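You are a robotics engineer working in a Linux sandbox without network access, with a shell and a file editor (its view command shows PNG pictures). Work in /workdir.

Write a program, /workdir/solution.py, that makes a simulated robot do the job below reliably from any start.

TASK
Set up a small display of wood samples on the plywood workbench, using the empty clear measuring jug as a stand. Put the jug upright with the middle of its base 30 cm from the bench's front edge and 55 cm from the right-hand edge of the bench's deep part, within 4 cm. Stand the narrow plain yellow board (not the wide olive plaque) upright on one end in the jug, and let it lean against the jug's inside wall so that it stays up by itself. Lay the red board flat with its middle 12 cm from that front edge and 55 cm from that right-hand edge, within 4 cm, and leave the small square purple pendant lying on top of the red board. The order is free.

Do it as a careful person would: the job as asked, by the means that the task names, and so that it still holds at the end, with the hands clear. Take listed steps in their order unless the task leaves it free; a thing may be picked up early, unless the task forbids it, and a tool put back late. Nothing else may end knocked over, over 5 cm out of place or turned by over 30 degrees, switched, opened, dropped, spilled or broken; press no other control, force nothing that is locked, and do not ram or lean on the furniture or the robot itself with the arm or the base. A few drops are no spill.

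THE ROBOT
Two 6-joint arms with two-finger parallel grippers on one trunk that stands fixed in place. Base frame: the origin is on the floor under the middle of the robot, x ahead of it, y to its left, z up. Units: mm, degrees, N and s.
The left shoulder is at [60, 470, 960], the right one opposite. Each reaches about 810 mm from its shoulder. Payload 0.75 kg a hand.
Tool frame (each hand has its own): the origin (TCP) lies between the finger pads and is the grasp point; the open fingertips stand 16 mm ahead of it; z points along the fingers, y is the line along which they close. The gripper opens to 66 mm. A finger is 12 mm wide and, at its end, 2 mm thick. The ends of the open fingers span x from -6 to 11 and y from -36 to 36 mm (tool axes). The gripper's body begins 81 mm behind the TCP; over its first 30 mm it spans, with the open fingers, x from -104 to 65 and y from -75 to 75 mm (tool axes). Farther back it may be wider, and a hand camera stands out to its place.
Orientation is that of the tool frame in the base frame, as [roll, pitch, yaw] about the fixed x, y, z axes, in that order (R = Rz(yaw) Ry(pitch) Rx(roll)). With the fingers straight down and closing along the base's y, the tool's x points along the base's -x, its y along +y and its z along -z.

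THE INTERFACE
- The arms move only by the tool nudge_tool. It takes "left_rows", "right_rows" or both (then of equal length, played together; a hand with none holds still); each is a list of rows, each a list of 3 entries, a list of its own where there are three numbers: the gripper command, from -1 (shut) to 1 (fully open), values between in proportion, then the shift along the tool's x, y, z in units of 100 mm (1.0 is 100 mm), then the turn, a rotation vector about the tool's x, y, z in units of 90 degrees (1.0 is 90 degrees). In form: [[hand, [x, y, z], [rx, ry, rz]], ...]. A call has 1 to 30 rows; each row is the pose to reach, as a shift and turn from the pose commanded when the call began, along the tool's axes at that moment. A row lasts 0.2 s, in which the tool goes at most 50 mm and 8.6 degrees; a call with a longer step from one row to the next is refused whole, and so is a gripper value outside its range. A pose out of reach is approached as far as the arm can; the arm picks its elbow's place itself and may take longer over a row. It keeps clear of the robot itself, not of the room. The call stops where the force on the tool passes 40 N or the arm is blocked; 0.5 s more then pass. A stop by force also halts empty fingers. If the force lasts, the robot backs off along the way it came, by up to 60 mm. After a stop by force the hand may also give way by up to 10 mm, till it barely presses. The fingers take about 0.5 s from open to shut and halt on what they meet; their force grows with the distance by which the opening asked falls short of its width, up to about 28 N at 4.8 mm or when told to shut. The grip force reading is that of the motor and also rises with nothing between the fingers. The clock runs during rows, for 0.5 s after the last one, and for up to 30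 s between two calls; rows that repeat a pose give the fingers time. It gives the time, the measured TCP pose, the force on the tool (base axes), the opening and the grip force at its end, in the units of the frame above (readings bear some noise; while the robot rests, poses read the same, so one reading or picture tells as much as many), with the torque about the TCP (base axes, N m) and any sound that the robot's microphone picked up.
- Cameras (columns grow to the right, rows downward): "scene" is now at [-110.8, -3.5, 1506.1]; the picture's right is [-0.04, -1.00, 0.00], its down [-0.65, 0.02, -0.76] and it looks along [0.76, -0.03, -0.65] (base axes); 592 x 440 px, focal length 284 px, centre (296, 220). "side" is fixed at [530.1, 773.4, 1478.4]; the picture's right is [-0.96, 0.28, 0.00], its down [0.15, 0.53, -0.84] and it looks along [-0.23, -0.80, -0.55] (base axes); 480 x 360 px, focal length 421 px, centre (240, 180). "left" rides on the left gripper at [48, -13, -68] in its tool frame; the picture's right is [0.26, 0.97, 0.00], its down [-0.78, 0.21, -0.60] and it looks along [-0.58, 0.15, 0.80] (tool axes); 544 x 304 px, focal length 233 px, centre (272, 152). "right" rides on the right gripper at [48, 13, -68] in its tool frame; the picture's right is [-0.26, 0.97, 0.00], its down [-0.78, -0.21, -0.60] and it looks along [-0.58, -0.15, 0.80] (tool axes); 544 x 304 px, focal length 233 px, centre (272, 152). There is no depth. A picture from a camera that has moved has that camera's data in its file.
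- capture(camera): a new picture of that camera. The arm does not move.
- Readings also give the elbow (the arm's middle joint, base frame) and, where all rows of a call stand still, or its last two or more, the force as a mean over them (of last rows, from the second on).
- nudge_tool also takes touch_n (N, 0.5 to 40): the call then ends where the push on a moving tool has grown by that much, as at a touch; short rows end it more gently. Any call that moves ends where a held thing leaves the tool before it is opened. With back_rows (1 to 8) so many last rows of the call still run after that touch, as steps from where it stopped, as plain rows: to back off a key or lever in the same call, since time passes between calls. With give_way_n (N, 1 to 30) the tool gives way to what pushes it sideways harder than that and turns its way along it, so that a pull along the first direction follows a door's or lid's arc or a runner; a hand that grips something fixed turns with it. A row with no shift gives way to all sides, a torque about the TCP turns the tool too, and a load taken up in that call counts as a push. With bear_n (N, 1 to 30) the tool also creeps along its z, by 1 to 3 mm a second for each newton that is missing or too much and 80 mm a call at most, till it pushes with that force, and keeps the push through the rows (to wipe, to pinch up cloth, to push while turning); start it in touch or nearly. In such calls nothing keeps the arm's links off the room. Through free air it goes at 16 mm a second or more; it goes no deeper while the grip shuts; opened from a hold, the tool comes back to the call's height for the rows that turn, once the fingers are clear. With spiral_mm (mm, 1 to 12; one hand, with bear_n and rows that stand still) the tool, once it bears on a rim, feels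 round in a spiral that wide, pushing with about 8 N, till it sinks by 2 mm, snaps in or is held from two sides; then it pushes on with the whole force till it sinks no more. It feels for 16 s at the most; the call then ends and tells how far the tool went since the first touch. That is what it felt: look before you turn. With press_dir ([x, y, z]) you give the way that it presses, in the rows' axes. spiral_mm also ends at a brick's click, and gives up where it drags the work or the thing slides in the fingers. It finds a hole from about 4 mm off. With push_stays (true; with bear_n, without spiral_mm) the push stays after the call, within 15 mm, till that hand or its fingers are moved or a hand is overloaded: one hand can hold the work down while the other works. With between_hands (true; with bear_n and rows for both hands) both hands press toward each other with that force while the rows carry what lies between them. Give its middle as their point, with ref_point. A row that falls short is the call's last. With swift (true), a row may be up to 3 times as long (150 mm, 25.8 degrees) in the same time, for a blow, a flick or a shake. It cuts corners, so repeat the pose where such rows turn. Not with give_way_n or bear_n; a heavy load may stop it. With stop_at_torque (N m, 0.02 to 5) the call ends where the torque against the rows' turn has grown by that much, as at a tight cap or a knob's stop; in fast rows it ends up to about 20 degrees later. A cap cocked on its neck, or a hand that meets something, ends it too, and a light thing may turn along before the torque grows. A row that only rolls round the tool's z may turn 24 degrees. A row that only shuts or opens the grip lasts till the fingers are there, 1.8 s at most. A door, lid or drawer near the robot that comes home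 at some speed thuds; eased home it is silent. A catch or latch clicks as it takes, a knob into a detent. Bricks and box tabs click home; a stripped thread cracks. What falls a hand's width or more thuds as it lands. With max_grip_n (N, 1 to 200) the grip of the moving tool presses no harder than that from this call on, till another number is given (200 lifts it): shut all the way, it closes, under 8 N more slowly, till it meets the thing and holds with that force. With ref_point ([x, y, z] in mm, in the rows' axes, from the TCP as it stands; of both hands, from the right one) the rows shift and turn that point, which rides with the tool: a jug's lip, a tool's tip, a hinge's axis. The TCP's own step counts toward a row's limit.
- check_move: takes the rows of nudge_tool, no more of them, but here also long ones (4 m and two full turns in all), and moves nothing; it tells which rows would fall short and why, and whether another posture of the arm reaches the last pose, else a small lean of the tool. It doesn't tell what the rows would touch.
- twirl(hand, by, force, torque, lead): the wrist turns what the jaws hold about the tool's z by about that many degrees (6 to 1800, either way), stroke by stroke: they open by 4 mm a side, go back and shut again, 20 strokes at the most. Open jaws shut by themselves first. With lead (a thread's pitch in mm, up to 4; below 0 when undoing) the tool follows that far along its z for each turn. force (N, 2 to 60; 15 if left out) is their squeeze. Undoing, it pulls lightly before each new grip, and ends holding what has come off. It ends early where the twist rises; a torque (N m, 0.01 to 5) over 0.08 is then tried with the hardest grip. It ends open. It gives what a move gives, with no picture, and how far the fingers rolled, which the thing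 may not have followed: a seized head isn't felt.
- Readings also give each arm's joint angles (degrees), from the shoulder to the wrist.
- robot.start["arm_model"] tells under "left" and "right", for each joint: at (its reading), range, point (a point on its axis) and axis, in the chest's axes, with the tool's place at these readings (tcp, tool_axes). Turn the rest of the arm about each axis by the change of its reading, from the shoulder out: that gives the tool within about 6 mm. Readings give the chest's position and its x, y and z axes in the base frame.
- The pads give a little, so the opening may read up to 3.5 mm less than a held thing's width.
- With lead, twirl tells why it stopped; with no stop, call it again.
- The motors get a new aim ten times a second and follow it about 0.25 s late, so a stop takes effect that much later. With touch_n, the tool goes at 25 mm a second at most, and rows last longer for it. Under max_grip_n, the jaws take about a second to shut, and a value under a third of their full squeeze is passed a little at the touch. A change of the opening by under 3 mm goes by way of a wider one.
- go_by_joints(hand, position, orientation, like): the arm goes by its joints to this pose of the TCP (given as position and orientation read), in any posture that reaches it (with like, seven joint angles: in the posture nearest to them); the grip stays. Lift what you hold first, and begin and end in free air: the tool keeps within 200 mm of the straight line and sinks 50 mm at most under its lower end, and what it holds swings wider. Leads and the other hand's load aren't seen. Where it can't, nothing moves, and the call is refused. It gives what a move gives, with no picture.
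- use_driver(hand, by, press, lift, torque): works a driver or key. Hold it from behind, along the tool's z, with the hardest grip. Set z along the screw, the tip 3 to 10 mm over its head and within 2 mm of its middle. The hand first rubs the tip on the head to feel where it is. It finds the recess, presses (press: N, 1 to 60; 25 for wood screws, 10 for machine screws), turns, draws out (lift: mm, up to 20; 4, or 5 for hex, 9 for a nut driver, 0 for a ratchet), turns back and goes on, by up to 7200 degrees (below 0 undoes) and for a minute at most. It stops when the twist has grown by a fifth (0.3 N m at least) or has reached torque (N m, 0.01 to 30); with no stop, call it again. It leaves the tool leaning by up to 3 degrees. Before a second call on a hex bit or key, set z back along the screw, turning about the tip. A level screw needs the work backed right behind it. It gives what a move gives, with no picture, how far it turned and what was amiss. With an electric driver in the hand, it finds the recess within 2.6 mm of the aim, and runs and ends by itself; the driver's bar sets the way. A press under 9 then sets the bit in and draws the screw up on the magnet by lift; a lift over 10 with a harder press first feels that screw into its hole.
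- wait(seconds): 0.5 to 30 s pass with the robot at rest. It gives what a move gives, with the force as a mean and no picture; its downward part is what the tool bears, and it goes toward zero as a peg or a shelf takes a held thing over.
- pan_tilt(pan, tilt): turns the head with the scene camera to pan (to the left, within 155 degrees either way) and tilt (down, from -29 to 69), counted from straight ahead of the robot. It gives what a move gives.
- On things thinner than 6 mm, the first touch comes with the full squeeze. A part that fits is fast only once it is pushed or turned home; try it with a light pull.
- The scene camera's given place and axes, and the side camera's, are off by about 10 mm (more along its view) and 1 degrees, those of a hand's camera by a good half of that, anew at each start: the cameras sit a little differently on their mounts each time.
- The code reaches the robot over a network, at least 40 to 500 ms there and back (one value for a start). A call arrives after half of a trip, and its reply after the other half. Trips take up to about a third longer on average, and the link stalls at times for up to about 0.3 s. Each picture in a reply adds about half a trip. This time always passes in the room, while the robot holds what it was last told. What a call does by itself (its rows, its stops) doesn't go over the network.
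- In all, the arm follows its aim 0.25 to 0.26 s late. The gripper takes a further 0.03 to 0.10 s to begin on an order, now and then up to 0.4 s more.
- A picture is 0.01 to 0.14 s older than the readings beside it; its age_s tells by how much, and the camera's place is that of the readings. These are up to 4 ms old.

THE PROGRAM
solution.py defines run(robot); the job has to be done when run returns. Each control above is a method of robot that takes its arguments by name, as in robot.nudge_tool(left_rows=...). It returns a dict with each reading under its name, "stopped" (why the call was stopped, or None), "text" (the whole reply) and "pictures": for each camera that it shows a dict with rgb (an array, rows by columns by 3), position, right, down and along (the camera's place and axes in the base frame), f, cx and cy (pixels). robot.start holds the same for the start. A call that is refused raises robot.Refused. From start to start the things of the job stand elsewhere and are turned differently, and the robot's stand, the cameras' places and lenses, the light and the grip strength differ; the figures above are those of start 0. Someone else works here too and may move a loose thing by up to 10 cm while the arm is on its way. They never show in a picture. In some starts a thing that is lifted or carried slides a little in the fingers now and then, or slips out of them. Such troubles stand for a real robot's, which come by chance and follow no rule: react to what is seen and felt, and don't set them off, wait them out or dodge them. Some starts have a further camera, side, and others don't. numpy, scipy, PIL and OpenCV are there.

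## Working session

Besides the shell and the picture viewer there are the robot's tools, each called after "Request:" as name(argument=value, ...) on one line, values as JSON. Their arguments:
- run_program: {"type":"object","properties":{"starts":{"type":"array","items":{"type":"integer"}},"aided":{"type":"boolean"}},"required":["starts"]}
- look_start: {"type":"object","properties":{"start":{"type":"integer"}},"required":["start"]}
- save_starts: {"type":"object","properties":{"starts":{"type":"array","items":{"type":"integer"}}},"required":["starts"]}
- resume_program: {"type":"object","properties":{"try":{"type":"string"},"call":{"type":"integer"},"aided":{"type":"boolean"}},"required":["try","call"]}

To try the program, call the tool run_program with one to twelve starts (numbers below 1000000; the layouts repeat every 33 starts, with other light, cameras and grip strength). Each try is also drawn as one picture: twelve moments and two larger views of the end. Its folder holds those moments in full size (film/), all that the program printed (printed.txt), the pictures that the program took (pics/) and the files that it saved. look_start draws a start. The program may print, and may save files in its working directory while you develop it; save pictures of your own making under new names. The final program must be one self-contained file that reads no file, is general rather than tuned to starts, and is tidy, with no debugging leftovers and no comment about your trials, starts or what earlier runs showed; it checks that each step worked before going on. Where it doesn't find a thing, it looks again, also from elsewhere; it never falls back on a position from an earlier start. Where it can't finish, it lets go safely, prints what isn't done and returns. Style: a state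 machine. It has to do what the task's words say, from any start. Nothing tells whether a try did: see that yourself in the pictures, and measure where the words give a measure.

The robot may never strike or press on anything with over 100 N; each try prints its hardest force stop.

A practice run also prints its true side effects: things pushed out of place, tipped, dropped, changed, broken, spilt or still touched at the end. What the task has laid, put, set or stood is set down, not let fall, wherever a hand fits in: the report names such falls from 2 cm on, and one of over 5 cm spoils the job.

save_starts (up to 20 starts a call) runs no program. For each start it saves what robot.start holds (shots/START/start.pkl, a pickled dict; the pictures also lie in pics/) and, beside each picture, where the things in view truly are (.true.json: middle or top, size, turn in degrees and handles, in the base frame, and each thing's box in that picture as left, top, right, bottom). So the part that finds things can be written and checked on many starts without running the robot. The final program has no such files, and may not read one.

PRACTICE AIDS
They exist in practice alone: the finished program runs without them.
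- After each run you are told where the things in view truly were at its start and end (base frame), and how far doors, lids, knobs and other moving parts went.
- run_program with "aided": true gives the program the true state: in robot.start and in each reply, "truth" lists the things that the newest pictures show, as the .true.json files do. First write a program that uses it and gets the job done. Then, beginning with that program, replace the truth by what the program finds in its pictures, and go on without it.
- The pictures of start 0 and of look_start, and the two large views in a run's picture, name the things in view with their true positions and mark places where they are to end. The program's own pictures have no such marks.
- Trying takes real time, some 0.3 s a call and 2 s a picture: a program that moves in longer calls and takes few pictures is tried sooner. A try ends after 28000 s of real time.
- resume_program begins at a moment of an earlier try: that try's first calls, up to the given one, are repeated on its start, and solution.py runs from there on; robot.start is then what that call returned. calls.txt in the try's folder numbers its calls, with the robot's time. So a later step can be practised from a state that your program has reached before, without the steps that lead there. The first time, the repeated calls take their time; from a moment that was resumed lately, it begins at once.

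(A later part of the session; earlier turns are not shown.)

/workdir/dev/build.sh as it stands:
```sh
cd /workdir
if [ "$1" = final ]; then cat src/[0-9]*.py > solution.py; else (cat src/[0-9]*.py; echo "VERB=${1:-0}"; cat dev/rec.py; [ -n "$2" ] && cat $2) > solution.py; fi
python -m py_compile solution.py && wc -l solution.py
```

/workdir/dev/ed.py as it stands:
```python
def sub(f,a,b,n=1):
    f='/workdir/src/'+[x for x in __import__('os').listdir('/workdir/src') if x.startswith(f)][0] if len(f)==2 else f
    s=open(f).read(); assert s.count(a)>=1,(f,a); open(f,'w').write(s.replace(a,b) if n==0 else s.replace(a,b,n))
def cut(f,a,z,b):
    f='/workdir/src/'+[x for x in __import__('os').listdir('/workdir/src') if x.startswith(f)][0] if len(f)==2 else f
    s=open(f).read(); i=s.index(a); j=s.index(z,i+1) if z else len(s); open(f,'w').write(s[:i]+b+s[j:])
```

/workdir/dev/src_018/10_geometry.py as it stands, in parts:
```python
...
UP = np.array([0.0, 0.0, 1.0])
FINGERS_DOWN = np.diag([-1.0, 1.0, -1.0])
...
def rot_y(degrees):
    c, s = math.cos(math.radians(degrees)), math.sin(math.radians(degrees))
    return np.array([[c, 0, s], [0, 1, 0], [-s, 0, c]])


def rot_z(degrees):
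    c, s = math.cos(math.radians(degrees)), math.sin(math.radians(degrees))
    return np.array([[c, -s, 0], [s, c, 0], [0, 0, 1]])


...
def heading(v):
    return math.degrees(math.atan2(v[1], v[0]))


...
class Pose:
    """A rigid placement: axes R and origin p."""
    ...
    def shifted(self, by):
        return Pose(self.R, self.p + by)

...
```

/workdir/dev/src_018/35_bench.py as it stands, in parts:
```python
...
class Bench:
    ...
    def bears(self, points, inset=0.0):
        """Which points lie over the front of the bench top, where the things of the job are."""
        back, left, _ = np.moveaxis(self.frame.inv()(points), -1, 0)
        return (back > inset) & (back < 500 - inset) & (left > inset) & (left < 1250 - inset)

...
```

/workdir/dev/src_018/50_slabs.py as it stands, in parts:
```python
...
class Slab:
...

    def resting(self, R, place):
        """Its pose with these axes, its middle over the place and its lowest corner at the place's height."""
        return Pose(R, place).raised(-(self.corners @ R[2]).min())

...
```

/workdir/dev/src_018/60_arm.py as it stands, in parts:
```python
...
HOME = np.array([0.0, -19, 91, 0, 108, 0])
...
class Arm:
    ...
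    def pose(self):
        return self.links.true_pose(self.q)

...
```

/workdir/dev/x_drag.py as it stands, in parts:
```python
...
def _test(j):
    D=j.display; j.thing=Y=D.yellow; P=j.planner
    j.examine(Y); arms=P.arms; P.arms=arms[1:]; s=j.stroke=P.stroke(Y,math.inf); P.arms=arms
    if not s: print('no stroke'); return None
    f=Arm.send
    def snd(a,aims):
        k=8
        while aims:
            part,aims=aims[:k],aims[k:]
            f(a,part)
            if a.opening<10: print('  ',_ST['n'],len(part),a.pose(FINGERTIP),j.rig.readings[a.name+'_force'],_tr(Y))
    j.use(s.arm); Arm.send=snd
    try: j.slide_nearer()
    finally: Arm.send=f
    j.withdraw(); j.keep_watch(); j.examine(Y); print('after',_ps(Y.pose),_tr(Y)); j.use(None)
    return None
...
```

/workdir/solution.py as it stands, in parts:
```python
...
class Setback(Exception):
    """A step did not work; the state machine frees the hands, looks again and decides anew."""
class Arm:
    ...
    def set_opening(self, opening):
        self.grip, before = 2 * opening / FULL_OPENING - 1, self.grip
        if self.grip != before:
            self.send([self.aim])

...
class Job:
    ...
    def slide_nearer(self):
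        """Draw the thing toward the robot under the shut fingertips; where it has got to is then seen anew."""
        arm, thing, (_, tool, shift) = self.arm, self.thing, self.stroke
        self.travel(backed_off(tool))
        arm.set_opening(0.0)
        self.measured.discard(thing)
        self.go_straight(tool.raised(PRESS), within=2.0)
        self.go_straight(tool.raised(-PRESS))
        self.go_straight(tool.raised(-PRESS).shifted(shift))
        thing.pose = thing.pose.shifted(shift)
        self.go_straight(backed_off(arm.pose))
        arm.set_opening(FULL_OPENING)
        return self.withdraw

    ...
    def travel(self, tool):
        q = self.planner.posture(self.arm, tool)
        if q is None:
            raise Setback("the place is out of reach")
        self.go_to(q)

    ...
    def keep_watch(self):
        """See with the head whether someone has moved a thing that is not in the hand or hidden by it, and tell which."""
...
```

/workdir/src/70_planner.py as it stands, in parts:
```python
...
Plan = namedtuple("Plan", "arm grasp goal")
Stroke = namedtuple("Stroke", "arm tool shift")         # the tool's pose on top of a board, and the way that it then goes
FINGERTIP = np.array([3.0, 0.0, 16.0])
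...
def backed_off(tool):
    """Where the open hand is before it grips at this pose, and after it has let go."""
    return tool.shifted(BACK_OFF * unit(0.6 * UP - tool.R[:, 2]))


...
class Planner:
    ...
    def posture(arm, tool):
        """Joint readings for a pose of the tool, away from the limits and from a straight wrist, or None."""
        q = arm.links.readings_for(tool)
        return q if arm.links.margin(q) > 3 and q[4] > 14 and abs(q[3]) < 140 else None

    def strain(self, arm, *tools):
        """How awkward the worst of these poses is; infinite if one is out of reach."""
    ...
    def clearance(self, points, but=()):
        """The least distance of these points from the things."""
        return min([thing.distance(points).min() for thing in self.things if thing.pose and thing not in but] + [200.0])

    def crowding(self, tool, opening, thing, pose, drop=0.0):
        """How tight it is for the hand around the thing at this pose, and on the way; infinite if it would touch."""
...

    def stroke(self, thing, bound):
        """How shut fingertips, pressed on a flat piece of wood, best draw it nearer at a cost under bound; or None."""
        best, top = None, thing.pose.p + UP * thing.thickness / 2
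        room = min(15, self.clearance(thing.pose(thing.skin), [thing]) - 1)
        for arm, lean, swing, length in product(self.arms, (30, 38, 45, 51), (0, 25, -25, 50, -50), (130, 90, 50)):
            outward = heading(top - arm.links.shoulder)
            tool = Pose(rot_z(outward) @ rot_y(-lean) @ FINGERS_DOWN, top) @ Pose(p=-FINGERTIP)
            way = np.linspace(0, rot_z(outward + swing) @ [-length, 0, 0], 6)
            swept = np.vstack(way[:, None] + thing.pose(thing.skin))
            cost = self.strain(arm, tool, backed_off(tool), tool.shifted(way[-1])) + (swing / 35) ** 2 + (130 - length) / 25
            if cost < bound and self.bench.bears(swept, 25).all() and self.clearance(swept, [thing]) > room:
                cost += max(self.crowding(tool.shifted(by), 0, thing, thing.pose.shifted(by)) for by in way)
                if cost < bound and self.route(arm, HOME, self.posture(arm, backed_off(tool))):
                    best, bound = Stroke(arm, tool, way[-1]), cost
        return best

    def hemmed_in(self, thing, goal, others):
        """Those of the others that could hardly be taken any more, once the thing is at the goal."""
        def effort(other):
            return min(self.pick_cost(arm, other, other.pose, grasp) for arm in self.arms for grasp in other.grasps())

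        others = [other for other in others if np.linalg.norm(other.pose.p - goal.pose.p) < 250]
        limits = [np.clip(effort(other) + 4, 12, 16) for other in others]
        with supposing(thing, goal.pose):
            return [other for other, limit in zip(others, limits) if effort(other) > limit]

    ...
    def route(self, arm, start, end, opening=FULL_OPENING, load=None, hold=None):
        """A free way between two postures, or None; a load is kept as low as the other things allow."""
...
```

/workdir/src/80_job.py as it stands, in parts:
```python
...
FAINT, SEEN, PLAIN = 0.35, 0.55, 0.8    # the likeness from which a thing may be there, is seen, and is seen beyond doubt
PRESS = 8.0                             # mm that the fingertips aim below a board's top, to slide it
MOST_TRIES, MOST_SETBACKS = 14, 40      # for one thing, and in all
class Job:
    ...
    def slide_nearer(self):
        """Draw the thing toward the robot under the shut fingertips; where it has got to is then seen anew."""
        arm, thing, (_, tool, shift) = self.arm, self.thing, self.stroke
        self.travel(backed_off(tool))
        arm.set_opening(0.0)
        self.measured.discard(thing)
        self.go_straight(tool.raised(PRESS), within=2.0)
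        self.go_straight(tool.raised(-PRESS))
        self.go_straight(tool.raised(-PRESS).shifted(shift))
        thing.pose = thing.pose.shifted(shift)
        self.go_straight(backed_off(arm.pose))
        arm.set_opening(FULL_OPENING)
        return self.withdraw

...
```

Request:
run_program(starts=[7,10,3,8], aided=true)

```text
start 7: the program ran to its end; ended at 345 s after 110 calls; force stops 0; side effects: none; picture: runs/021_start7/film.png
truly, at the start (base frame, mm): measuring jug middle [480.0, 256.0, 962.0], turned -90.0 degrees; workbench top [590.0, 263.0, 900.0], turned -90.0 degrees; yellow hardwood offcut middle [594.0, 39.0, 909.0], turned 6.0 degrees; red hardwood offcut middle [366.0, -247.0, 908.0], turned -37.0 degrees; purple pendant blank middle [370.0, 373.0, 904.0], turned 38.0 degrees; blue six-sided coaster middle [565.0, 630.0, 905.0], turned -75.0 degrees
truly, at the end (base frame, mm): measuring jug middle [480.0, 256.0, 962.0], turned -90.0 degrees; workbench top [590.0, 263.0, 900.0], turned -90.0 degrees; yellow hardwood offcut middle [594.0, 39.0, 909.0], turned 6.0 degrees; red hardwood offcut middle [366.0, -247.0, 908.0], turned -37.0 degrees; purple pendant blank middle [370.0, 373.0, 904.0], turned 38.0 degrees; blue six-sided coaster middle [565.0, 630.0, 905.0], turned -75.0 degrees
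truly, parts that move: blue scale tare button slides from 0 (shut) to 2 (open) mm: -0 at the start, -0 to -0 on the way, -0 at the end; pink scale power button slides from 0 (shut) to 2 (open) mm: -0 at the start, -0 to -0 on the way, -0 at the end
   slide 83 yellow board right [586.   36.  930.9] [ -46.8 -121.3    0. ] [42.5 53.5 42.6  2.4 34.4 -1.5] TRUE [594.0, 39.0, 909.0] yaw 6.0 tilt 0
   87 1 [569.6  19.  963.3] [-14.3, -14.0, -2.4] TRUE [594.0, 39.0, 909.0] yaw 6.0 tilt 0
   88 8 [585.8  34.  937.4] [-24.4, -22.8, -3.5] TRUE [594.0, 39.0, 909.0] yaw 6.0 tilt 0
   89 8 [591.7  42.1 935.4] [-6.9, -6.1, -5.6] TRUE [594.0, 39.0, 909.0] yaw 6.0 tilt 0
   90 8 [593.   43.  936.2] [-14.4, -13.7, -6.8] TRUE [594.0, 39.0, 909.0] yaw 6.0 tilt 0
   91 2 [594.   43.3 926.2] [5.6, 4.8, 5.9] TRUE [594.0, 39.0, 909.0] yaw 6.0 tilt 0
   92 4 [595.7  45.6 922.5] [17.0, 16.1, 13.1] TRUE [594.0, 39.0, 909.0] yaw 6.0 tilt 0
   93 8 [594.6  40.1 922.5] [21.3, 19.4, 8.6] TRUE [594.0, 39.0, 909.0] yaw 6.0 tilt 0
   94 8 [579.2   7.9 907.3] [22.4, 19.9, -2.4] TRUE [594.0, 39.0, 909.0] yaw 6.0 tilt 0
   95 8 [565.1 -27.1 903.5] [19.8, 16.4, -2.8] TRUE [594.0, 39.0, 909.0] yaw 6.0 tilt 0
   96 8 [550.6 -61.3 904.5] [17.0, 13.1, -2.7] TRUE [594.0, 39.0, 909.0] yaw 6.0 tilt 0
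   97 4 [543.2 -78.3 903.8] [16.8, 13.2, -2.9] TRUE [594.0, 39.0, 909.0] yaw 6.0 tilt 0
   98 8 [530.5 -93.8 928.3] [16.1, 9.8, -6.1] TRUE [594.0, 39.0, 909.0] yaw 6.0 tilt 0
   99 6 [ 521.  -103.8  951.9] [15.6, 11.8, -3.8] TRUE [594.0, 39.0, 909.0] yaw 6.0 tilt 0
   slid TRUE [594.0, 39.0, 909.0] yaw 6.0 tilt 0
   track yellow board 104 head 0.90 shift 132 vis 1.00 [599, 43, 909] yaw 6 TRUE [594.0, 39.0, 909.0] yaw 6.0 tilt 0
   watch: moved 104 ['yellow board']
after [593, 43, 909] yaw 7 TRUE [594.0, 39.0, 909.0] yaw 6.0 tilt 0
Not done: jug, yellow board, red board, pendant
END calls 110 t 345.1 setbacks 0 cpu 47
    jug [476, 272, 899] yaw -88 TRUE [480.0, 270.0, 900.0] yaw -90.0 tilt 0
    yellow board [593, 43, 909] yaw 7 TRUE [594.0, 39.0, 909.0] yaw 6.0 tilt 0
    red board [372, -245, 907] yaw -38 TRUE [366.0, -247.0, 908.0] yaw -37.0 tilt 0
    pendant [365, 374, 903] yaw -4 TRUE [370.0, 373.0, 904.0] yaw 38.0 tilt 0

start 10: the program ran to its end; ended at 313 s after 108 calls; force stops 0; side effects: none; picture: runs/021_start10/film.png
truly, at the start (base frame, mm): measuring jug middle [480.0, 56.0, 962.0], turned -90.0 degrees; workbench top [590.0, 62.0, 900.0], turned -90.0 degrees; yellow hardwood offcut middle [564.0, -246.0, 909.0], turned -83.0 degrees; red hardwood offcut middle [368.0, -236.0, 908.0], turned -58.0 degrees; purple pendant blank middle [322.0, 250.0, 904.0], turned 102.0 degrees; blue six-sided coaster middle [565.0, 430.0, 905.0], turned -75.0 degrees; round amber coaster middle [555.0, 635.0, 905.0], turned -20.0 degrees
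truly, at the end (base frame, mm): measuring jug middle [480.0, 56.0, 962.0], turned -90.0 degrees; workbench top [590.0, 62.0, 900.0], turned -90.0 degrees; yellow hardwood offcut middle [497.0, -321.0, 909.0], turned -82.0 degrees; red hardwood offcut middle [368.0, -236.0, 908.0], turned -58.0 degrees; purple pendant blank middle [322.0, 250.0, 904.0], turned 102.0 degrees; blue six-sided coaster middle [565.0, 430.0, 905.0], turned -75.0 degrees; round amber coaster middle [555.0, 635.0, 905.0], turned -20.0 degrees
truly, parts that move: blue scale tare button slides from 0 (shut) to 2 (open) mm: -0 at the start, -0 to -0 on the way, -0 at the end; pink scale power button slides from 0 (shut) to 2 (open) mm: -0 at the start, -0 to -0 on the way, -0 at the end
   slide 86 yellow board right [ 559.4 -242.3  932.8] [-84.4 -98.9   0. ] [23.9 22.2 89.   0.5 39.  -2.5] TRUE [564.0, -246.0, 909.0] yaw -83.0 tilt 0
   89 1 [ 544.8 -250.1  973.3] [-3.5, -3.1, 2.1] TRUE [564.0, -246.0, 909.0] yaw -83.0 tilt 0
   90 8 [ 556.9 -242.7  940.2] [-14.0, -6.0, -0.5] TRUE [564.0, -246.0, 909.0] yaw -83.0 tilt 0
   91 4 [ 564.1 -239.2  923.7] [-13.0, -6.2, 0.4] TRUE [564.0, -246.0, 909.0] yaw -83.0 tilt 0
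   92 4 [ 567.7 -238.4  920.4] [6.9, 1.0, 17.1] TRUE [564.0, -246.0, 909.0] yaw -83.0 tilt 0
   93 8 [ 542.2 -265.1  921.1] [15.0, 8.1, 5.1] TRUE [544.0, -266.0, 909.0] yaw -83.0 tilt 0
   94 8 [ 518.3 -293.3  921.3] [12.8, 6.9, 7.3] TRUE [529.0, -284.0, 909.0] yaw -83.0 tilt 0
   95 8 [ 494.8 -321.3  921.9] [13.1, 6.6, 9.1] TRUE [507.0, -309.0, 909.0] yaw -83.0 tilt 0
   96 4 [ 483.8 -334.5  921.6] [13.4, 7.6, 12.4] TRUE [497.0, -321.0, 909.0] yaw -82.0 tilt 0
   97 8 [ 471.1 -344.3  950.4] [1.0, 0.8, -9.7] TRUE [497.0, -321.0, 909.0] yaw -82.0 tilt 0
   98 6 [ 462.  -348.2  974. ] [1.4, 0.9, -9.1] TRUE [497.0, -321.0, 909.0] yaw -82.0 tilt 0
   slid TRUE [497.0, -321.0, 909.0] yaw -82.0 tilt 0
   track yellow board 102 head 0.88 shift 28 vis 1.00 [499, -318, 908] yaw -83 TRUE [497.0, -321.0, 909.0] yaw -82.0 tilt 0
   watch: moved 102 ['yellow board']
after [498, -317, 908] yaw -82 TRUE [497.0, -321.0, 909.0] yaw -82.0 tilt 0
Not done: jug, yellow board, red board, pendant
END calls 108 t 313.0 setbacks 0 cpu 42
    jug [477, 74, 898] yaw -90 TRUE [480.0, 70.0, 900.0] yaw -90.0 tilt 0
    yellow board [498, -317, 908] yaw -82 TRUE [497.0, -321.0, 909.0] yaw -82.0 tilt 0
    red board [370, -231, 906] yaw -59 TRUE [368.0, -236.0, 908.0] yaw -58.0 tilt 0
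    pendant [318, 254, 902] yaw 57 TRUE [322.0, 250.0, 904.0] yaw 102.0 tilt 0

start 3: the program ran to its end; ended at 383 s after 146 calls; force stops 0; side effects: none; picture: runs/021_start3/film.png
truly, at the start (base frame, mm): measuring jug middle [530.0, 106.0, 962.0], turned -90.0 degrees; workbench top [640.0, 112.0, 900.0], turned -90.0 degrees; yellow hardwood offcut middle [483.0, -214.0, 909.0], turned 0.0 degrees; red hardwood offcut middle [370.0, -364.0, 908.0], turned 29.0 degrees; purple pendant blank middle [406.0, 269.0, 904.0], turned -109.0 degrees; blue six-sided coaster middle [615.0, 480.0, 905.0], turned -75.0 degrees
truly, at the end (base frame, mm): measuring jug middle [530.0, 106.0, 962.0], turned -90.0 degrees; workbench top [640.0, 112.0, 900.0], turned -90.0 degrees; yellow hardwood offcut middle [514.0, -252.0, 909.0], turned 131.0 degrees; red hardwood offcut middle [370.0, -364.0, 908.0], turned 29.0 degrees; purple pendant blank middle [406.0, 269.0, 904.0], turned -109.0 degrees; blue six-sided coaster middle [615.0, 480.0, 905.0], turned -75.0 degrees
truly, parts that move: blue scale tare button slides from 0 (shut) to 2 (open) mm: -0 at the start, -0 to -0 on the way, -0 at the end; pink scale power button slides from 0 (shut) to 2 (open) mm: -0 at the start, -0 to -0 on the way, -0 at the end
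STAGE 12.378307363494285 [598, -208, 909] yaw 116
   slide 123 yellow board right [ 592.6 -213.2  934.1] [-117.1  -56.5    0. ] [26.3 30.4 75.5 -0.8 41.5  3.7] TRUE [603.0, -209.0, 909.0] yaw 116.0 tilt 0
   126 1 [ 580.9 -220.4  975. ] [-2.5, -0.8, 3.7] TRUE [603.0, -209.0, 909.0] yaw 116.0 tilt 0
   127 8 [ 591.9 -214.1  943.4] [-6.1, -3.0, 2.9] TRUE [603.0, -209.0, 909.0] yaw 116.0 tilt 0
   128 4 [ 598.3 -209.7  931. ] [-12.9, -7.1, 1.6] TRUE [603.0, -209.0, 909.0] yaw 116.0 tilt 0
   129 1 [ 597.6 -209.2  925.8] [1.3, 0.8, 4.4] TRUE [603.0, -209.0, 909.0] yaw 116.0 tilt 0
   130 4 [ 599.8 -209.   922.3] [8.2, 4.7, 16.7] TRUE [603.0, -209.0, 909.0] yaw 116.0 tilt 0
   131 8 [ 566.1 -227.3  922.6] [18.7, 9.5, 4.9] TRUE [579.0, -222.0, 909.0] yaw 117.0 tilt 0
   132 8 [ 534.  -244.4  923.3] [15.8, 7.8, 7.8] TRUE [551.0, -234.0, 909.0] yaw 127.0 tilt 0
   133 8 [ 500.2 -259.1  922.5] [15.6, 9.2, 10.5] TRUE [520.0, -247.0, 910.0] yaw 129.0 tilt 0
   134 4 [ 482.2 -271.4  916.7] [11.3, 4.0, 8.4] TRUE [512.0, -254.0, 922.0] yaw 129.0 tilt 32
   135 8 [ 467.3 -275.1  951.7] [0.9, 1.9, -9.9] TRUE [514.0, -252.0, 909.0] yaw 131.0 tilt 0
   136 4 [ 461.1 -278.   970.8] [1.6, 0.8, -10.7] TRUE [514.0, -252.0, 909.0] yaw 131.0 tilt 0
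   slid TRUE [514.0, -252.0, 909.0] yaw 131.0 tilt 0
   track yellow board 140 head 0.86 shift 30 vis 1.00 [508, -255, 909] yaw 131 TRUE [514.0, -252.0, 909.0] yaw 131.0 tilt 0
   watch: moved 140 ['yellow board']
after [506, -253, 909] yaw 130 TRUE [514.0, -252.0, 909.0] yaw 131.0 tilt 0
Not done: jug, yellow board, red board, pendant
END calls 146 t 383.3 setbacks 0 cpu 47
    jug [523, 118, 900] yaw -91 TRUE [530.0, 120.0, 900.0] yaw -90.0 tilt 0
    yellow board [506, -253, 909] yaw 130 TRUE [514.0, -252.0, 909.0] yaw 131.0 tilt 0
    red board [362, -362, 908] yaw 27 TRUE [370.0, -364.0, 908.0] yaw 29.0 tilt 0
    pendant [401, 268, 904] yaw 24 TRUE [406.0, 269.0, 904.0] yaw -109.0 tilt 0

start 8: the program ran to its end; ended at 364 s after 153 calls; force stops 0; side effects: none; picture: runs/021_start8/film.png
truly, at the start (base frame, mm): measuring jug middle [530.0, 156.0, 962.0], turned -90.0 degrees; workbench top [640.0, 163.0, 900.0], turned -90.0 degrees; yellow hardwood offcut middle [481.0, -128.0, 909.0], turned 117.0 degrees; red hardwood offcut middle [564.0, -363.0, 908.0], turned -129.0 degrees; purple pendant blank middle [435.0, 345.0, 904.0], turned 141.0 degrees; blue six-sided coaster middle [615.0, 530.0, 905.0], turned -75.0 degrees
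truly, at the end (base frame, mm): measuring jug middle [530.0, 156.0, 962.0], turned -90.0 degrees; workbench top [640.0, 163.0, 900.0], turned -90.0 degrees; yellow hardwood offcut middle [407.0, -197.0, 909.0], turned 88.0 degrees; red hardwood offcut middle [564.0, -363.0, 908.0], turned -129.0 degrees; purple pendant blank middle [435.0, 345.0, 904.0], turned 141.0 degrees; blue six-sided coaster middle [615.0, 530.0, 905.0], turned -75.0 degrees
truly, parts that move: blue scale tare button slides from 0 (shut) to 2 (open) mm: -0 at the start, -0 to -0 on the way, -0 at the end; pink scale power button slides from 0 (shut) to 2 (open) mm: -0 at the start, -0 to -0 on the way, -0 at the end
STAGE 12.81412632603818 [558, -154, 909] yaw 122
   slide 130 yellow board right [ 554.6 -155.2  933.9] [-109.7  -69.8    0. ] [32.7 29.5 77.2 -0.5 43.4  2.7] TRUE [558.0, -154.0, 909.0] yaw 123.0 tilt 0
   133 1 [ 540.8 -163.3  970.8] [-6.0, -2.5, 0.0] TRUE [558.0, -154.0, 909.0] yaw 123.0 tilt 0
   134 8 [ 556.7 -155.3  938. ] [-11.9, -8.5, 0.7] TRUE [481.0, -166.0, 909.0] yaw 123.0 tilt 0
   135 2 [ 560.  -153.2  928.8] [-15.9, -9.9, -1.4] TRUE [481.0, -166.0, 909.0] yaw 123.0 tilt 0
   136 1 [ 559. -151.  926.] [2.3, 2.3, 5.2] TRUE [481.0, -166.0, 909.0] yaw 123.0 tilt 0
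   137 4 [ 558.5 -154.4  910.3] [3.3, 1.3, 6.8] TRUE [481.0, -166.0, 909.0] yaw 123.0 tilt 0
   138 8 [ 524.7 -175.7  909.3] [16.0, 9.7, 0.1] TRUE [472.0, -170.0, 909.0] yaw 118.0 tilt 0
   139 8 [ 490.9 -196.   909.7] [13.2, 10.6, -1.1] TRUE [442.0, -180.0, 909.0] yaw 104.0 tilt 0
   140 8 [ 457.4 -216.6  910.9] [13.3, 7.3, -0.4] TRUE [414.0, -194.0, 909.0] yaw 91.0 tilt 0
   141 2 [ 449.7 -221.5  910.8] [12.5, 7.7, -0.1] TRUE [407.0, -197.0, 909.0] yaw 88.0 tilt 0
   142 8 [ 441.3 -227.9  944.8] [0.2, 1.0, -9.5] TRUE [407.0, -197.0, 909.0] yaw 88.0 tilt 0
   143 6 [ 433.4 -232.7  968.7] [-0.6, 2.0, -9.3] TRUE [407.0, -197.0, 909.0] yaw 88.0 tilt 0
   slid TRUE [407.0, -197.0, 909.0] yaw 88.0 tilt 0
   track yellow board 147 head 0.85 shift 50 vis 1.00 [408, -196, 909] yaw -93 up [-0.0, 0.0, -1.0] TRUE [407.0, -197.0, 909.0] yaw 88.0 tilt 0
   watch: moved 147 ['yellow board']
after [406, -197, 909] yaw 89 TRUE [407.0, -197.0, 909.0] yaw 88.0 tilt 0
Not done: jug, yellow board, red board, pendant
END calls 153 t 363.9 setbacks 0 cpu 48
    jug [530, 170, 900] yaw -90 TRUE [530.0, 170.0, 900.0] yaw -90.0 tilt 0
    yellow board [406, -197, 909] yaw 89 TRUE [407.0, -197.0, 909.0] yaw 88.0 tilt 0
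    red board [567, -364, 908] yaw -131 TRUE [564.0, -363.0, 908.0] yaw -129.0 tilt 0
    pendant [434, 346, 904] yaw 8 TRUE [435.0, 345.0, 904.0] yaw 141.0 tilt 0
```

```bash
cd /workdir; python - <<'E'
exec(open('dev/ed.py').read())
cut('70','    def stroke(self','    def hemmed_in','''    def stroke(self, thing, bound):
        """How shut fingertips best draw a flat piece of wood nearer, at a cost under bound, or None.
        They go behind its far edge or, if that is out of reach, press on its top."""
        best, top = None, thing.pose.p + UP * thing.thickness / 2
        room = min(15, self.clearance(thing.pose(thing.skin), [thing]) - 1)
        for arm, swing, length in product(self.arms, (0, 25, -25, 50, -50), (120, 85, 50)):
            outward = heading(top - arm.links.shoulder)
            away = rot_z(outward + swing)[:, 0]
            way = np.linspace(0, -length * away, 6)
            swept = np.vstack(way[:, None] + thing.pose(thing.skin))
            if not self.bench.bears(swept, 25).all() or self.clearance(swept, [thing]) < room:
                continue
            for lean, (beyond, doubt) in product((20, 30, 38, 45, 51), ((18, 0), (-8, 5), (-28, 10))):
                tip = top + away * (thing.extent(away) + beyond)
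                tool = Pose(rot_z(outward) @ rot_y(-lean) @ FINGERS_DOWN, tip) @ Pose(p=-FINGERTIP)
                cost = (self.strain(arm, tool, backed_off(tool), tool.shifted(way[-1]))
                        + doubt + (lean / 50) ** 2 + (swing / 35) ** 2 + (120 - length) / 25)
                if cost < bound:
                    cost += max(self.crowding(tool.shifted(by), 0, thing, thing.pose.shifted(by)) for by in way)
                if cost < bound and self.route(arm, HOME, self.posture(arm, backed_off(tool))):
                    best, bound = Stroke(arm, tool, way[-1]), cost
        return best

''')
sub('70',"# the tool's pose on top of a board, and the way that it then goes","# the tool's pose at a board's top, and the way that it then goes")
sub('50','''    def resting(self''','''    def extent(self, way):
        """How far it reaches from its middle in this direction."""
        return 1 / (self.normals @ (way @ self.pose.R) / self.offsets).max()

    def resting(self''')
sub('80','PRESS = 8.0 ','PRESS = 7.0 ')
sub('80','''        """Draw the thing toward the robot under the shut fingertips;''','''        """Draw the thing toward the robot with the shut fingertips;''')
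E
sed -i 's/j.examine(Y); arms=P.arms; P.arms=arms\[1:\]/j.examine(Y); arms=P.arms; P.arms=arms[:1] if Y.pose.p[1]>20 else arms[1:]/' dev/x_drag.py; bash dev/build.sh 0 dev/x_drag.py
```

```text
1933 solution.py
```

Request:
run_program(starts=[7,2,3,16], aided=true)

```text
start 7: the program ran to its end; ended at 410 s after 135 calls; force stops 0; side effects: none; picture: runs/022_start7/film.png
truly, at the start (base frame, mm): measuring jug middle [480.0, 256.0, 962.0], turned -90.0 degrees; workbench top [590.0, 263.0, 900.0], turned -90.0 degrees; yellow hardwood offcut middle [594.0, 39.0, 909.0], turned 6.0 degrees; red hardwood offcut middle [366.0, -247.0, 908.0], turned -37.0 degrees; purple pendant blank middle [370.0, 373.0, 904.0], turned 38.0 degrees; blue six-sided coaster middle [565.0, 630.0, 905.0], turned -75.0 degrees
truly, at the end (base frame, mm): measuring jug middle [480.0, 256.0, 962.0], turned -90.0 degrees; workbench top [590.0, 263.0, 900.0], turned -90.0 degrees; yellow hardwood offcut middle [535.0, 1.0, 909.0], turned 15.0 degrees; red hardwood offcut middle [366.0, -247.0, 908.0], turned -37.0 degrees; purple pendant blank middle [370.0, 373.0, 904.0], turned 38.0 degrees; blue six-sided coaster middle [565.0, 630.0, 905.0], turned -75.0 degrees
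truly, parts that move: blue scale tare button slides from 0 (shut) to 2 (open) mm: -0 at the start, -0 to -0 on the way, -0 at the end; pink scale power button slides from 0 (shut) to 2 (open) mm: -0 at the start, -0 to -0 on the way, -0 at the end
9, 6.6] TRUE [594.0, 39.0, 909.0] yaw 6.0 tilt 0
   105 8 [580.5   5.2 956. ] [6.0, -6.1, 7.1] TRUE [529.0, -1.0, 909.0] yaw 5.0 tilt 0
   106 8 [583.1   4.  948.1] [-1.0, 0.1, 3.5] TRUE [529.0, -1.0, 909.0] yaw 5.0 tilt 0
   107 8 [588.    1.4 939. ] [-10.1, 10.4, 0.1] TRUE [529.0, -1.0, 909.0] yaw 5.0 tilt 0
   108 8 [590.5  -2.2 937.8] [4.7, -4.2, 5.5] TRUE [529.0, -1.0, 909.0] yaw 5.0 tilt 0
   109 8 [592.1  -0.7 933.8] [4.0, -4.5, 6.2] TRUE [529.0, -1.0, 909.0] yaw 5.0 tilt 0
   110 8 [594.1  -2.  925.7] [7.1, -9.0, 4.8] TRUE [529.0, -1.0, 909.0] yaw 5.0 tilt 0
   111 8 [595.   -3.2 923.1] [-18.0, 15.0, -0.8] TRUE [529.0, -1.0, 909.0] yaw 5.0 tilt 0
   112 4 [595.7  -4.5 923.3] [20.4, -18.0, 8.6] TRUE [530.0, -1.0, 909.0] yaw 5.0 tilt 0
   113 4 [593.7  -3.9 923.6] [14.6, -13.0, 7.8] TRUE [530.0, -1.0, 909.0] yaw 5.0 tilt 0
   114 4 [592.7  -3.4 923.8] [-20.9, 20.8, -3.9] TRUE [530.0, -1.0, 909.0] yaw 5.0 tilt 0
   115 4 [594.2  -4.3 924.8] [-0.9, 0.1, 3.5] TRUE [530.0, -1.0, 909.0] yaw 5.0 tilt 0
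   116 8 [595.7  -3.3 923.7] [16.0, -16.7, 14.6] TRUE [532.0, -2.0, 909.0] yaw 4.0 tilt 0
   117 8 [595.    0.7 923.1] [18.6, -17.7, 11.4] TRUE [532.0, -2.0, 909.0] yaw 5.0 tilt 0
   118 8 [596.8   4.5 923.7] [18.1, -17.3, 10.5] TRUE [532.0, -2.0, 909.0] yaw 5.0 tilt 0
   119 8 [595.6   7.2 923.9] [13.8, -14.7, 10.3] TRUE [532.0, -2.0, 909.0] yaw 5.0 tilt 0
   120 8 [596.3  12.3 923.7] [16.2, -15.4, 10.9] TRUE [532.0, -1.0, 909.0] yaw 5.0 tilt 0
   121 8 [591.4  20.5 923.1] [7.4, -8.9, 9.6] TRUE [531.0, 0.0, 909.0] yaw 6.0 tilt 0
   122 7 [592.8  48.  906.1] [16.6, -14.9, -3.0] TRUE [535.0, 1.0, 909.0] yaw 15.0 tilt 0
   123 8 [581.8  55.9 937.5] [19.3, -17.0, -0.9] TRUE [535.0, 1.0, 909.0] yaw 15.0 tilt 0
   124 6 [572.9  63.  959.4] [19.0, -16.0, -0.7] TRUE [535.0, 1.0, 909.0] yaw 15.0 tilt 0
   slid TRUE [535.0, 1.0, 909.0] yaw 15.0 tilt 0
   track yellow board 129 head 0.91 shift 102 vis 1.00 [539, 5, 909] yaw 16 TRUE [535.0, 1.0, 909.0] yaw 15.0 tilt 0
   watch: moved 129 ['yellow board']
after [536, 5, 909] yaw 16 TRUE [535.0, 1.0, 909.0] yaw 15.0 tilt 0
Not done: jug, yellow board, red board, pendant
END calls 135 t 410.2 setbacks 0 cpu 47
    jug [476, 271, 900] yaw -88 TRUE [480.0, 270.0, 900.0] yaw -90.0 tilt 0
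    yellow board [536, 5, 909] yaw 16 TRUE [535.0, 1.0, 909.0] yaw 15.0 tilt 0
    red board [372, -245, 908] yaw -37 TRUE [366.0, -247.0, 908.0] yaw -37.0 tilt 0
    pendant [366, 374, 904] yaw -4 TRUE [370.0, 373.0, 904.0] yaw 38.0 tilt 0

start 2: the program ran to its end; ended at 334 s after 106 calls; force stops 0; side effects: none; picture: runs/022_start2/film.png
truly, at the start (base frame, mm): measuring jug middle [480.0, 156.0, 962.0], turned -90.0 degrees; workbench top [590.0, 163.0, 900.0], turned -90.0 degrees; yellow hardwood offcut middle [584.0, -124.0, 909.0], turned -12.0 degrees; red hardwood offcut middle [390.0, -259.0, 908.0], turned -31.0 degrees; purple pendant blank middle [401.0, 321.0, 904.0], turned -100.0 degrees; blue six-sided coaster middle [565.0, 530.0, 905.0], turned -75.0 degrees; round amber coaster middle [555.0, 735.0, 905.0], turned -20.0 degrees
truly, at the end (base frame, mm): measuring jug middle [480.0, 156.0, 962.0], turned -90.0 degrees; workbench top [590.0, 163.0, 900.0], turned -90.0 degrees; yellow hardwood offcut middle [495.0, -160.0, 909.0], turned -37.0 degrees; red hardwood offcut middle [390.0, -259.0, 908.0], turned -31.0 degrees; purple pendant blank middle [401.0, 321.0, 904.0], turned -100.0 degrees; blue six-sided coaster middle [565.0, 530.0, 905.0], turned -75.0 degrees; round amber coaster middle [555.0, 735.0, 905.0], turned -20.0 degrees
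truly, parts that move: pink scale power button slides from 0 (shut) to 2 (open) mm: -0 at the start, -0 to -0 on the way, -0 at the end; blue scale tare button slides from 0 (shut) to 2 (open) mm: -0 at the start, -0 to -0 on the way, -0 at the end
   slide 84 yellow board right [589.5 -75.3 932.5] [ -13.1 -119.3   -0. ] [37.5 41.3 59.6 -5.5 43.8  7.5] TRUE [584.0, -124.0, 909.0] yaw -12.0 tilt 0
   88 1 [570.9 -83.9 970. ] [-12.5, -8.8, -1.4] TRUE [496.0, -127.0, 909.0] yaw -12.0 tilt 0
   89 8 [586.8 -75.1 938.1] [-17.8, -12.3, -1.3] TRUE [496.0, -127.0, 909.0] yaw -12.0 tilt 0
   90 4 [596.  -70.6 924.2] [-18.4, -12.2, -0.8] TRUE [496.0, -127.0, 909.0] yaw -12.0 tilt 0
   91 2 [596.9 -71.5 911.6] [2.3, 1.8, 6.8] TRUE [496.0, -127.0, 909.0] yaw -12.0 tilt 0
   92 8 [ 591.6 -112.3  908.5] [19.6, 15.1, -1.5] TRUE [496.0, -127.0, 909.0] yaw -12.0 tilt 0
   93 8 [ 587.  -148.9  913.1] [18.4, 13.1, -0.8] TRUE [495.0, -140.0, 909.0] yaw -23.0 tilt 0
   94 8 [ 581.5 -189.   912.6] [16.3, 9.1, -2.0] TRUE [496.0, -160.0, 909.0] yaw -36.0 tilt 0
   95 8 [ 569.6 -199.7  940.3] [14.9, 7.7, -3.3] TRUE [495.0, -160.0, 909.0] yaw -37.0 tilt 0
   96 6 [ 561.2 -206.2  964.9] [17.0, 8.4, -3.1] TRUE [495.0, -160.0, 909.0] yaw -37.0 tilt 0
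   slid TRUE [495.0, -160.0, 909.0] yaw -37.0 tilt 0
   track yellow board 100 head 0.92 shift 110 vis 1.00 [505, -153, 909] yaw -37 TRUE [495.0, -160.0, 909.0] yaw -37.0 tilt 0
   watch: moved 100 ['yellow board']
after [503, -152, 909] yaw -36 TRUE [495.0, -160.0, 909.0] yaw -37.0 tilt 0
Not done: jug, yellow board, red board, pendant
END calls 106 t 333.7 setbacks 0 cpu 41
    jug [482, 177, 899] yaw -91 TRUE [480.0, 170.0, 900.0] yaw -90.0 tilt 0
    yellow board [503, -152, 909] yaw -36 TRUE [495.0, -160.0, 909.0] yaw -37.0 tilt 0
    red board [400, -252, 907] yaw -32 TRUE [390.0, -259.0, 908.0] yaw -31.0 tilt 0
    pendant [402, 328, 903] yaw 38 TRUE [401.0, 321.0, 904.0] yaw -100.0 tilt 0

start 3: the program ran to its end; ended at 391 s after 149 calls; force stops 0; side effects: none; picture: runs/022_start3/film.png
truly, at the start (base frame, mm): measuring jug middle [530.0, 106.0, 962.0], turned -90.0 degrees; workbench top [640.0, 112.0, 900.0], turned -90.0 degrees; yellow hardwood offcut middle [483.0, -214.0, 909.0], turned 0.0 degrees; red hardwood offcut middle [370.0, -364.0, 908.0], turned 29.0 degrees; purple pendant blank middle [406.0, 269.0, 904.0], turned -109.0 degrees; blue six-sided coaster middle [615.0, 480.0, 905.0], turned -75.0 degrees
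truly, at the end (base frame, mm): measuring jug middle [530.0, 106.0, 962.0], turned -90.0 degrees; workbench top [640.0, 112.0, 900.0], turned -90.0 degrees; yellow hardwood offcut middle [498.0, -261.0, 909.0], turned 118.0 degrees; red hardwood offcut middle [370.0, -364.0, 908.0], turned 29.0 degrees; purple pendant blank middle [406.0, 269.0, 904.0], turned -109.0 degrees; blue six-sided coaster middle [615.0, 480.0, 905.0], turned -75.0 degrees
truly, parts that move: blue scale tare button slides from 0 (shut) to 2 (open) mm: -0 at the start, -0 to -0 on the way, -0 at the end; pink scale power button slides from 0 (shut) to 2 (open) mm: -0 at the start, -0 to -0 on the way, -0 at the end
STAGE 12.380357739786978 [598, -208, 909] yaw 116
   slide 127 yellow board right [ 634.4 -195.2  934. ] [-108.2  -51.8   -0. ] [26.1 40.6 57.6 -0.8 49.1  3.7] TRUE [604.0, -211.0, 909.0] yaw 117.0 tilt 0
   130 1 [ 622.7 -202.1  978.9] [7.1, 3.8, 2.3] TRUE [604.0, -211.0, 909.0] yaw 117.0 tilt 0
   131 8 [ 633.7 -195.5  946.3] [-20.4, -11.2, -1.7] TRUE [604.0, -211.0, 909.0] yaw 117.0 tilt 0
   132 4 [ 638.7 -191.2  927.6] [-21.1, -12.1, -1.0] TRUE [604.0, -211.0, 909.0] yaw 117.0 tilt 0
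   133 1 [ 640.  -194.1  927. ] [-25.2, -11.4, -4.5] TRUE [604.0, -211.0, 909.0] yaw 117.0 tilt 0
   134 4 [ 638.5 -193.8  910.3] [4.6, 0.7, 7.1] TRUE [604.0, -211.0, 909.0] yaw 117.0 tilt 0
   135 8 [ 601.5 -209.8  908.5] [22.9, 11.3, 0.0] TRUE [569.0, -226.0, 909.0] yaw 116.0 tilt 0
   136 8 [ 565.8 -226.5  910.7] [19.1, 9.0, -0.5] TRUE [535.0, -243.0, 909.0] yaw 117.0 tilt 0
   137 8 [ 530.6 -243.3  910.8] [17.1, 8.4, 0.0] TRUE [501.0, -260.0, 909.0] yaw 118.0 tilt 0
   138 8 [ 521.5 -246.3  943. ] [3.7, 3.0, -8.4] TRUE [498.0, -261.0, 909.0] yaw 118.0 tilt 0
   139 6 [ 513.  -249.9  965.9] [-0.3, 1.4, -10.6] TRUE [498.0, -261.0, 909.0] yaw 118.0 tilt 0
   slid TRUE [498.0, -261.0, 909.0] yaw 118.0 tilt 0
after [491, -262, 909] yaw 118 TRUE [498.0, -261.0, 909.0] yaw 118.0 tilt 0
Not done: jug, yellow board, red board, pendant
END calls 149 t 390.5 setbacks 0 cpu 51
    jug [523, 118, 900] yaw -90 TRUE [530.0, 120.0, 900.0] yaw -90.0 tilt 0
    yellow board [491, -262, 909] yaw 118 TRUE [498.0, -261.0, 909.0] yaw 118.0 tilt 0
    red board [362, -362, 908] yaw 27 TRUE [370.0, -364.0, 908.0] yaw 29.0 tilt 0
    pendant [400, 269, 904] yaw 31 TRUE [406.0, 269.0, 904.0] yaw -109.0 tilt 0

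start 16: the program ran to its end; ended at 389 s after 158 calls; force stops 0; side effects: none; picture: runs/022_start16/film.png
truly, at the start (base frame, mm): measuring jug middle [530.0, 156.0, 962.0], turned -90.0 degrees; workbench top [640.0, 163.0, 900.0], turned -90.0 degrees; yellow hardwood offcut middle [402.0, -47.0, 909.0], turned 146.0 degrees; red hardwood offcut middle [498.0, -287.0, 908.0], turned 151.0 degrees; purple pendant blank middle [429.0, 301.0, 904.0], turned -130.0 degrees; blue six-sided coaster middle [615.0, 530.0, 905.0], turned -75.0 degrees
truly, at the end (base frame, mm): measuring jug middle [530.0, 156.0, 962.0], turned -90.0 degrees; workbench top [640.0, 163.0, 900.0], turned -90.0 degrees; yellow hardwood offcut middle [377.0, -139.0, 909.0], turned 149.0 degrees; red hardwood offcut middle [498.0, -287.0, 908.0], turned 151.0 degrees; purple pendant blank middle [429.0, 301.0, 904.0], turned -130.0 degrees; blue six-sided coaster middle [615.0, 530.0, 905.0], turned -75.0 degrees
truly, parts that move: blue scale tare button slides from 0 (shut) to 2 (open) mm: -0 at the start, -0 to -0 on the way, -0 at the end; pink scale power button slides from 0 (shut) to 2 (open) mm: -0 at the start, -0 to -0 on the way, -0 at the end
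STAGE 12.354030162510671 [575, -163, 909] yaw 121
   hold 104 0.96 w 52.1 [4.8 1.3 0.5] [  3.2 -12.9   2.6] est [405, -48, 924] yaw 149 up [0.2, -0.11, 0.97] TRUE [402.0, -46.0, 927.0] yaw 150.0 tilt 14
   hold 109 0.99 w 50.6 [8.1 1.9 3.6] [  6.8 -26.7   4.2] est [547, -141, 925] yaw 127 up [0.21, -0.12, 0.97] TRUE [544.0, -138.0, 927.0] yaw 127.0 tilt 14
carry: the yellow board cannot be set down as it is held
[110 t296] recover yellow board
   hold 116 0.99 w 50.6 [8.4 1.9 3.3] [  6.6 -24.9   3.8] est [411, -112, 932] yaw 150 TRUE [407.0, -109.0, 934.0] yaw 150.0 tilt 1
   slide 136 yellow board right [442.  -76.6 935.1] [-34.8 -35.9  -0. ] [46.3 27.2 77.8 -0.2 55.1  2.9] TRUE [407.0, -107.0, 909.0] yaw 151.0 tilt 0
   139 1 [434.8 -86.1 972.5] [-0.5, 1.7, 5.5] TRUE [407.0, -107.0, 909.0] yaw 151.0 tilt 0
   140 8 [441.3 -79.6 932.6] [-0.1, -1.8, 4.6] TRUE [407.0, -107.0, 909.0] yaw 151.0 tilt 0
   141 2 [442.4 -76.1 924.8] [1.6, 1.2, 5.6] TRUE [407.0, -107.0, 909.0] yaw 151.0 tilt 0
   142 1 [443.7 -73.9 923.7] [-6.9, -6.8, 0.5] TRUE [407.0, -107.0, 909.0] yaw 151.0 tilt 0
   143 1 [444.1 -74.8 927.4] [1.6, 1.9, -7.4] TRUE [407.0, -107.0, 909.0] yaw 151.0 tilt 0
   144 4 [443.6 -75.3 911.9] [2.8, 2.5, 6.6] TRUE [407.0, -107.0, 909.0] yaw 151.0 tilt 0
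   145 8 [ 414.9 -103.   910.4] [13.0, 13.8, 0.8] TRUE [384.0, -130.0, 909.0] yaw 149.0 tilt 0
   146 2 [ 408.7 -110.6  911.4] [12.4, 13.9, 0.9] TRUE [378.0, -137.0, 909.0] yaw 149.0 tilt 0
   147 8 [ 402.4 -117.1  951.4] [0.7, 0.2, -9.1] TRUE [377.0, -139.0, 909.0] yaw 149.0 tilt 0
   148 4 [ 399.7 -119.9  971.9] [-0.1, 1.0, -9.3] TRUE [377.0, -139.0, 909.0] yaw 149.0 tilt 0
   slid TRUE [377.0, -139.0, 909.0] yaw 149.0 tilt 0
after [381, -141, 909] yaw 149 TRUE [377.0, -139.0, 909.0] yaw 149.0 tilt 0
Not done: jug, yellow board, red board, pendant
END calls 158 t 389.2 setbacks 1 cpu 50
    jug [535, 166, 900] yaw -92 TRUE [530.0, 170.0, 900.0] yaw -90.0 tilt 0
    yellow board [381, -141, 909] yaw 149 TRUE [377.0, -139.0, 909.0] yaw 149.0 tilt 0
    red board [501, -293, 908] yaw 149 TRUE [498.0, -287.0, 908.0] yaw 151.0 tilt 0
    pendant [435, 298, 904] yaw 3 TRUE [429.0, 301.0, 904.0] yaw -130.0 tilt 0
```

```bash
cd /workdir; python - <<'E'
exec(open('dev/ed.py').read())
sub('80','''        self.travel(backed_off(tool))
        arm.set_opening(0.0)
''','''        self.travel(backed_off(tool))
        if self.keep_watch():
            raise Setback("something has been moved meanwhile")
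        arm.set_opening(0.0)
''')
E
bash dev/build.sh final; awk 'length>120{print FILENAME":"FNR": "length}' src/*.py | wc -l; awk 'length>120{print FILENAME":"FNR":"$0}' src/*.py | cut -c5-; python - <<'E'
import ast,re,collections
s=open('/workdir/solution.py').read(); t=ast.parse(s)
words=collections.Counter(re.findall(r'[A-Za-z_]\w*',s))
names=set()
for n in ast.walk(t):
    if isinstance(n,(ast.FunctionDef,ast.ClassDef)): names.add(n.name)
    if isinstance(n,ast.Name) and isinstance(n.ctx,ast.Store): names.add(n.id)
    if isinstance(n,ast.Attribute) and isinstance(n.ctx,ast.Store): names.add(n.attr)
    if isinstance(n,ast.alias): names.add((n.asname or n.name))
print('once:',[n for n in names if words[n]<2])
for f in ast.walk(t):
    if isinstance(f,ast.FunctionDef):
        loads={n.id for n in ast.walk(f) if isinstance(n,ast.Name) and isinstance(n.ctx,ast.Load)}
        st={n.id for n in ast.walk(f) if isinstance(n,ast.Name) and isinstance(n.ctx,ast.Store)}|{a.arg for a in f.args.args}
        u=st-loads-{'_','self'}
        if u: print(f.name,u)
E
```

```text
1812 solution.py
31
20_kinematics.py:73:        roll, pitch, spin = heading(W[:, 2]), math.degrees(math.acos(np.clip(W[2, 2], -1, 1))), heading([-W[2, 0], W[2, 1]])
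30_cameras.py:6:FINGER_OUTLINE = np.array([[15.6, 47.55, -15], [9.1, 34.92, 16], [9.1, 32.68, 16], [-0.5, 32.68, 16], [-11.5, 35.66, -15]])
30_cameras.py:60:            wedge = [corner[1] + 2000 * unit(corner[0] - corner[1]), *corner[1:4], corner[3] + 2000 * unit(corner[4] - corner[3])]
30_cameras.py:77:            contrast = (sample(coarse, pixels + 4 * normals + shifts) - sample(coarse, pixels - 4 * normals + shifts)).mean(1)
40_calibration.py:33:        mask = cv2.remap(mask, pixels, None, cv2.INTER_NEAREST) * (coarseness < 3.2 * sigma) * (camera.depth(self.grid) > 20)
40_calibration.py:57:                    area = padded[other][row - half:row + half + 2 * reach + 1, column - half:column + half + 2 * reach + 1]
50_slabs.py:125:        """Where the two opposite sides lie along one of its axes, at a station along its length, and their mean slope."""
50_slabs.py:138:        """Grips across the thing as it lies, the fingertips just clear of what it lies on; if it stands, from both faces.
50_slabs.py:143:        for top, station, spin, lean, roll in product(tops, stations, spins, (0, 12, -12, 22, -22, 30, -30, 38, -38), rolls):
55_jug.py:22:                           [(54, 117), (60, 117), (66, 116), (72, 113), (76, 107)] + [(79, z) for z in range(100, 25, -7)]], float)
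55_jug.py:27:        self.parts = [(around(self.FOOT, ring, 0.0), "dark line", 1.0), (rim, "grey line", 2.0), (wall, "grey patch", 4.0),
55_jug.py:62:        return {"dark line": standing_out(grey - 0.5 * brighter, 4, 1.5, 0.15), "grey line": standing_out(grey, 3, 1.5, 0.05),
55_jug.py:79:            windows = [tuple(slice(k, k + n) for k, n in zip(np.round(radius * way[:2] / cell).astype(int) + pad, total.shape))
55_jug.py:94:        rings = [place + around(np.array(radii)[:, None], np.arange(0, 360, 10), 0.0) for radii in ((5, 12, 20), (60, 70))]
55_jug.py:103:                        options={"initial_simplex": np.vstack([np.zeros(6), 0.25 * np.eye(6)]), "xatol": 0.01, "maxfev": 600})
55_jug.py:108:        return float(np.mean([self.judge([view], pose.p)(pose) / (0.16 if view.eye.links else 0.085) for view in views]))
55_jug.py:125:        """Grips on the handle, and pinches of the rim clear of handle and spout; the hand leans with its camera on top."""
70_planner.py:6:Stroke = namedtuple("Stroke", "arm tool shift")         # the tool's pose at a board's top, and the way that it then goes
75_display.py:32:        return thing is not self.jug and abs(thing.pose.R[2, 2]) > 0.98 and thing.pose.p[2] < self.bench.z + thing.thickness
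75_display.py:95:            return [Goal(Pose(rot_z(turn), bench.spot(*self.JUG_SPOT)), LIFT, (turn / 120) ** 2) for turn in range(-140, 141, 10)]
75_display.py:100:            return [Goal(self.flat_on(thing, bench.spot(*self.RED_SPOT), bench.turn + turn), LIFT, math.cos(math.radians(turn)) ** 2)
75_display.py:120:        """Free places on the bench for a thing meanwhile, clear of the display's own places; best near by and in front."""
80_job.py:9:FAINT, SEEN, PLAIN = 0.35, 0.55, 0.8    # the likeness from which a thing may be there, is seen, and is seen beyond doubt
80_job.py:21:        self.wanted = self.thing = None         # the thing that is next to be put in its place, and the one to move for that
80_job.py:87:        """With both arms at rest, see where everything is and take up the first thing that is not surely in its place."""
80_job.py:96:            if to_do and self.tries[thing] < MOST_TRIES and self.setbacks < MOST_SETBACKS and (not stand or display.is_done(stand)):
80_job.py:114:            first = self.planner.hemmed_in(thing, min(self.goals, key=lambda goal: goal.cost), display.left_to_move(thing))
80_job.py:286:        path = self.planner.route(arm, arm.q, q, self.plan.grasp.opening if arm.load else arm.opening, arm.load, arm.hold)
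80_job.py:317:        """The same, or a likelier pose near by if that one is in doubt; what stands up looks less plain than what lies."""
80_job.py:326:        """See with the head whether someone has moved a thing that is not in the hand or hidden by it, and tell which."""
80_job.py:349:        """Look for a thing all over the bench: with the head, unless that has misled before, then with the hands' cameras."""
once: ['__matmul__', '__call__']
grasps {'rolls'}
```

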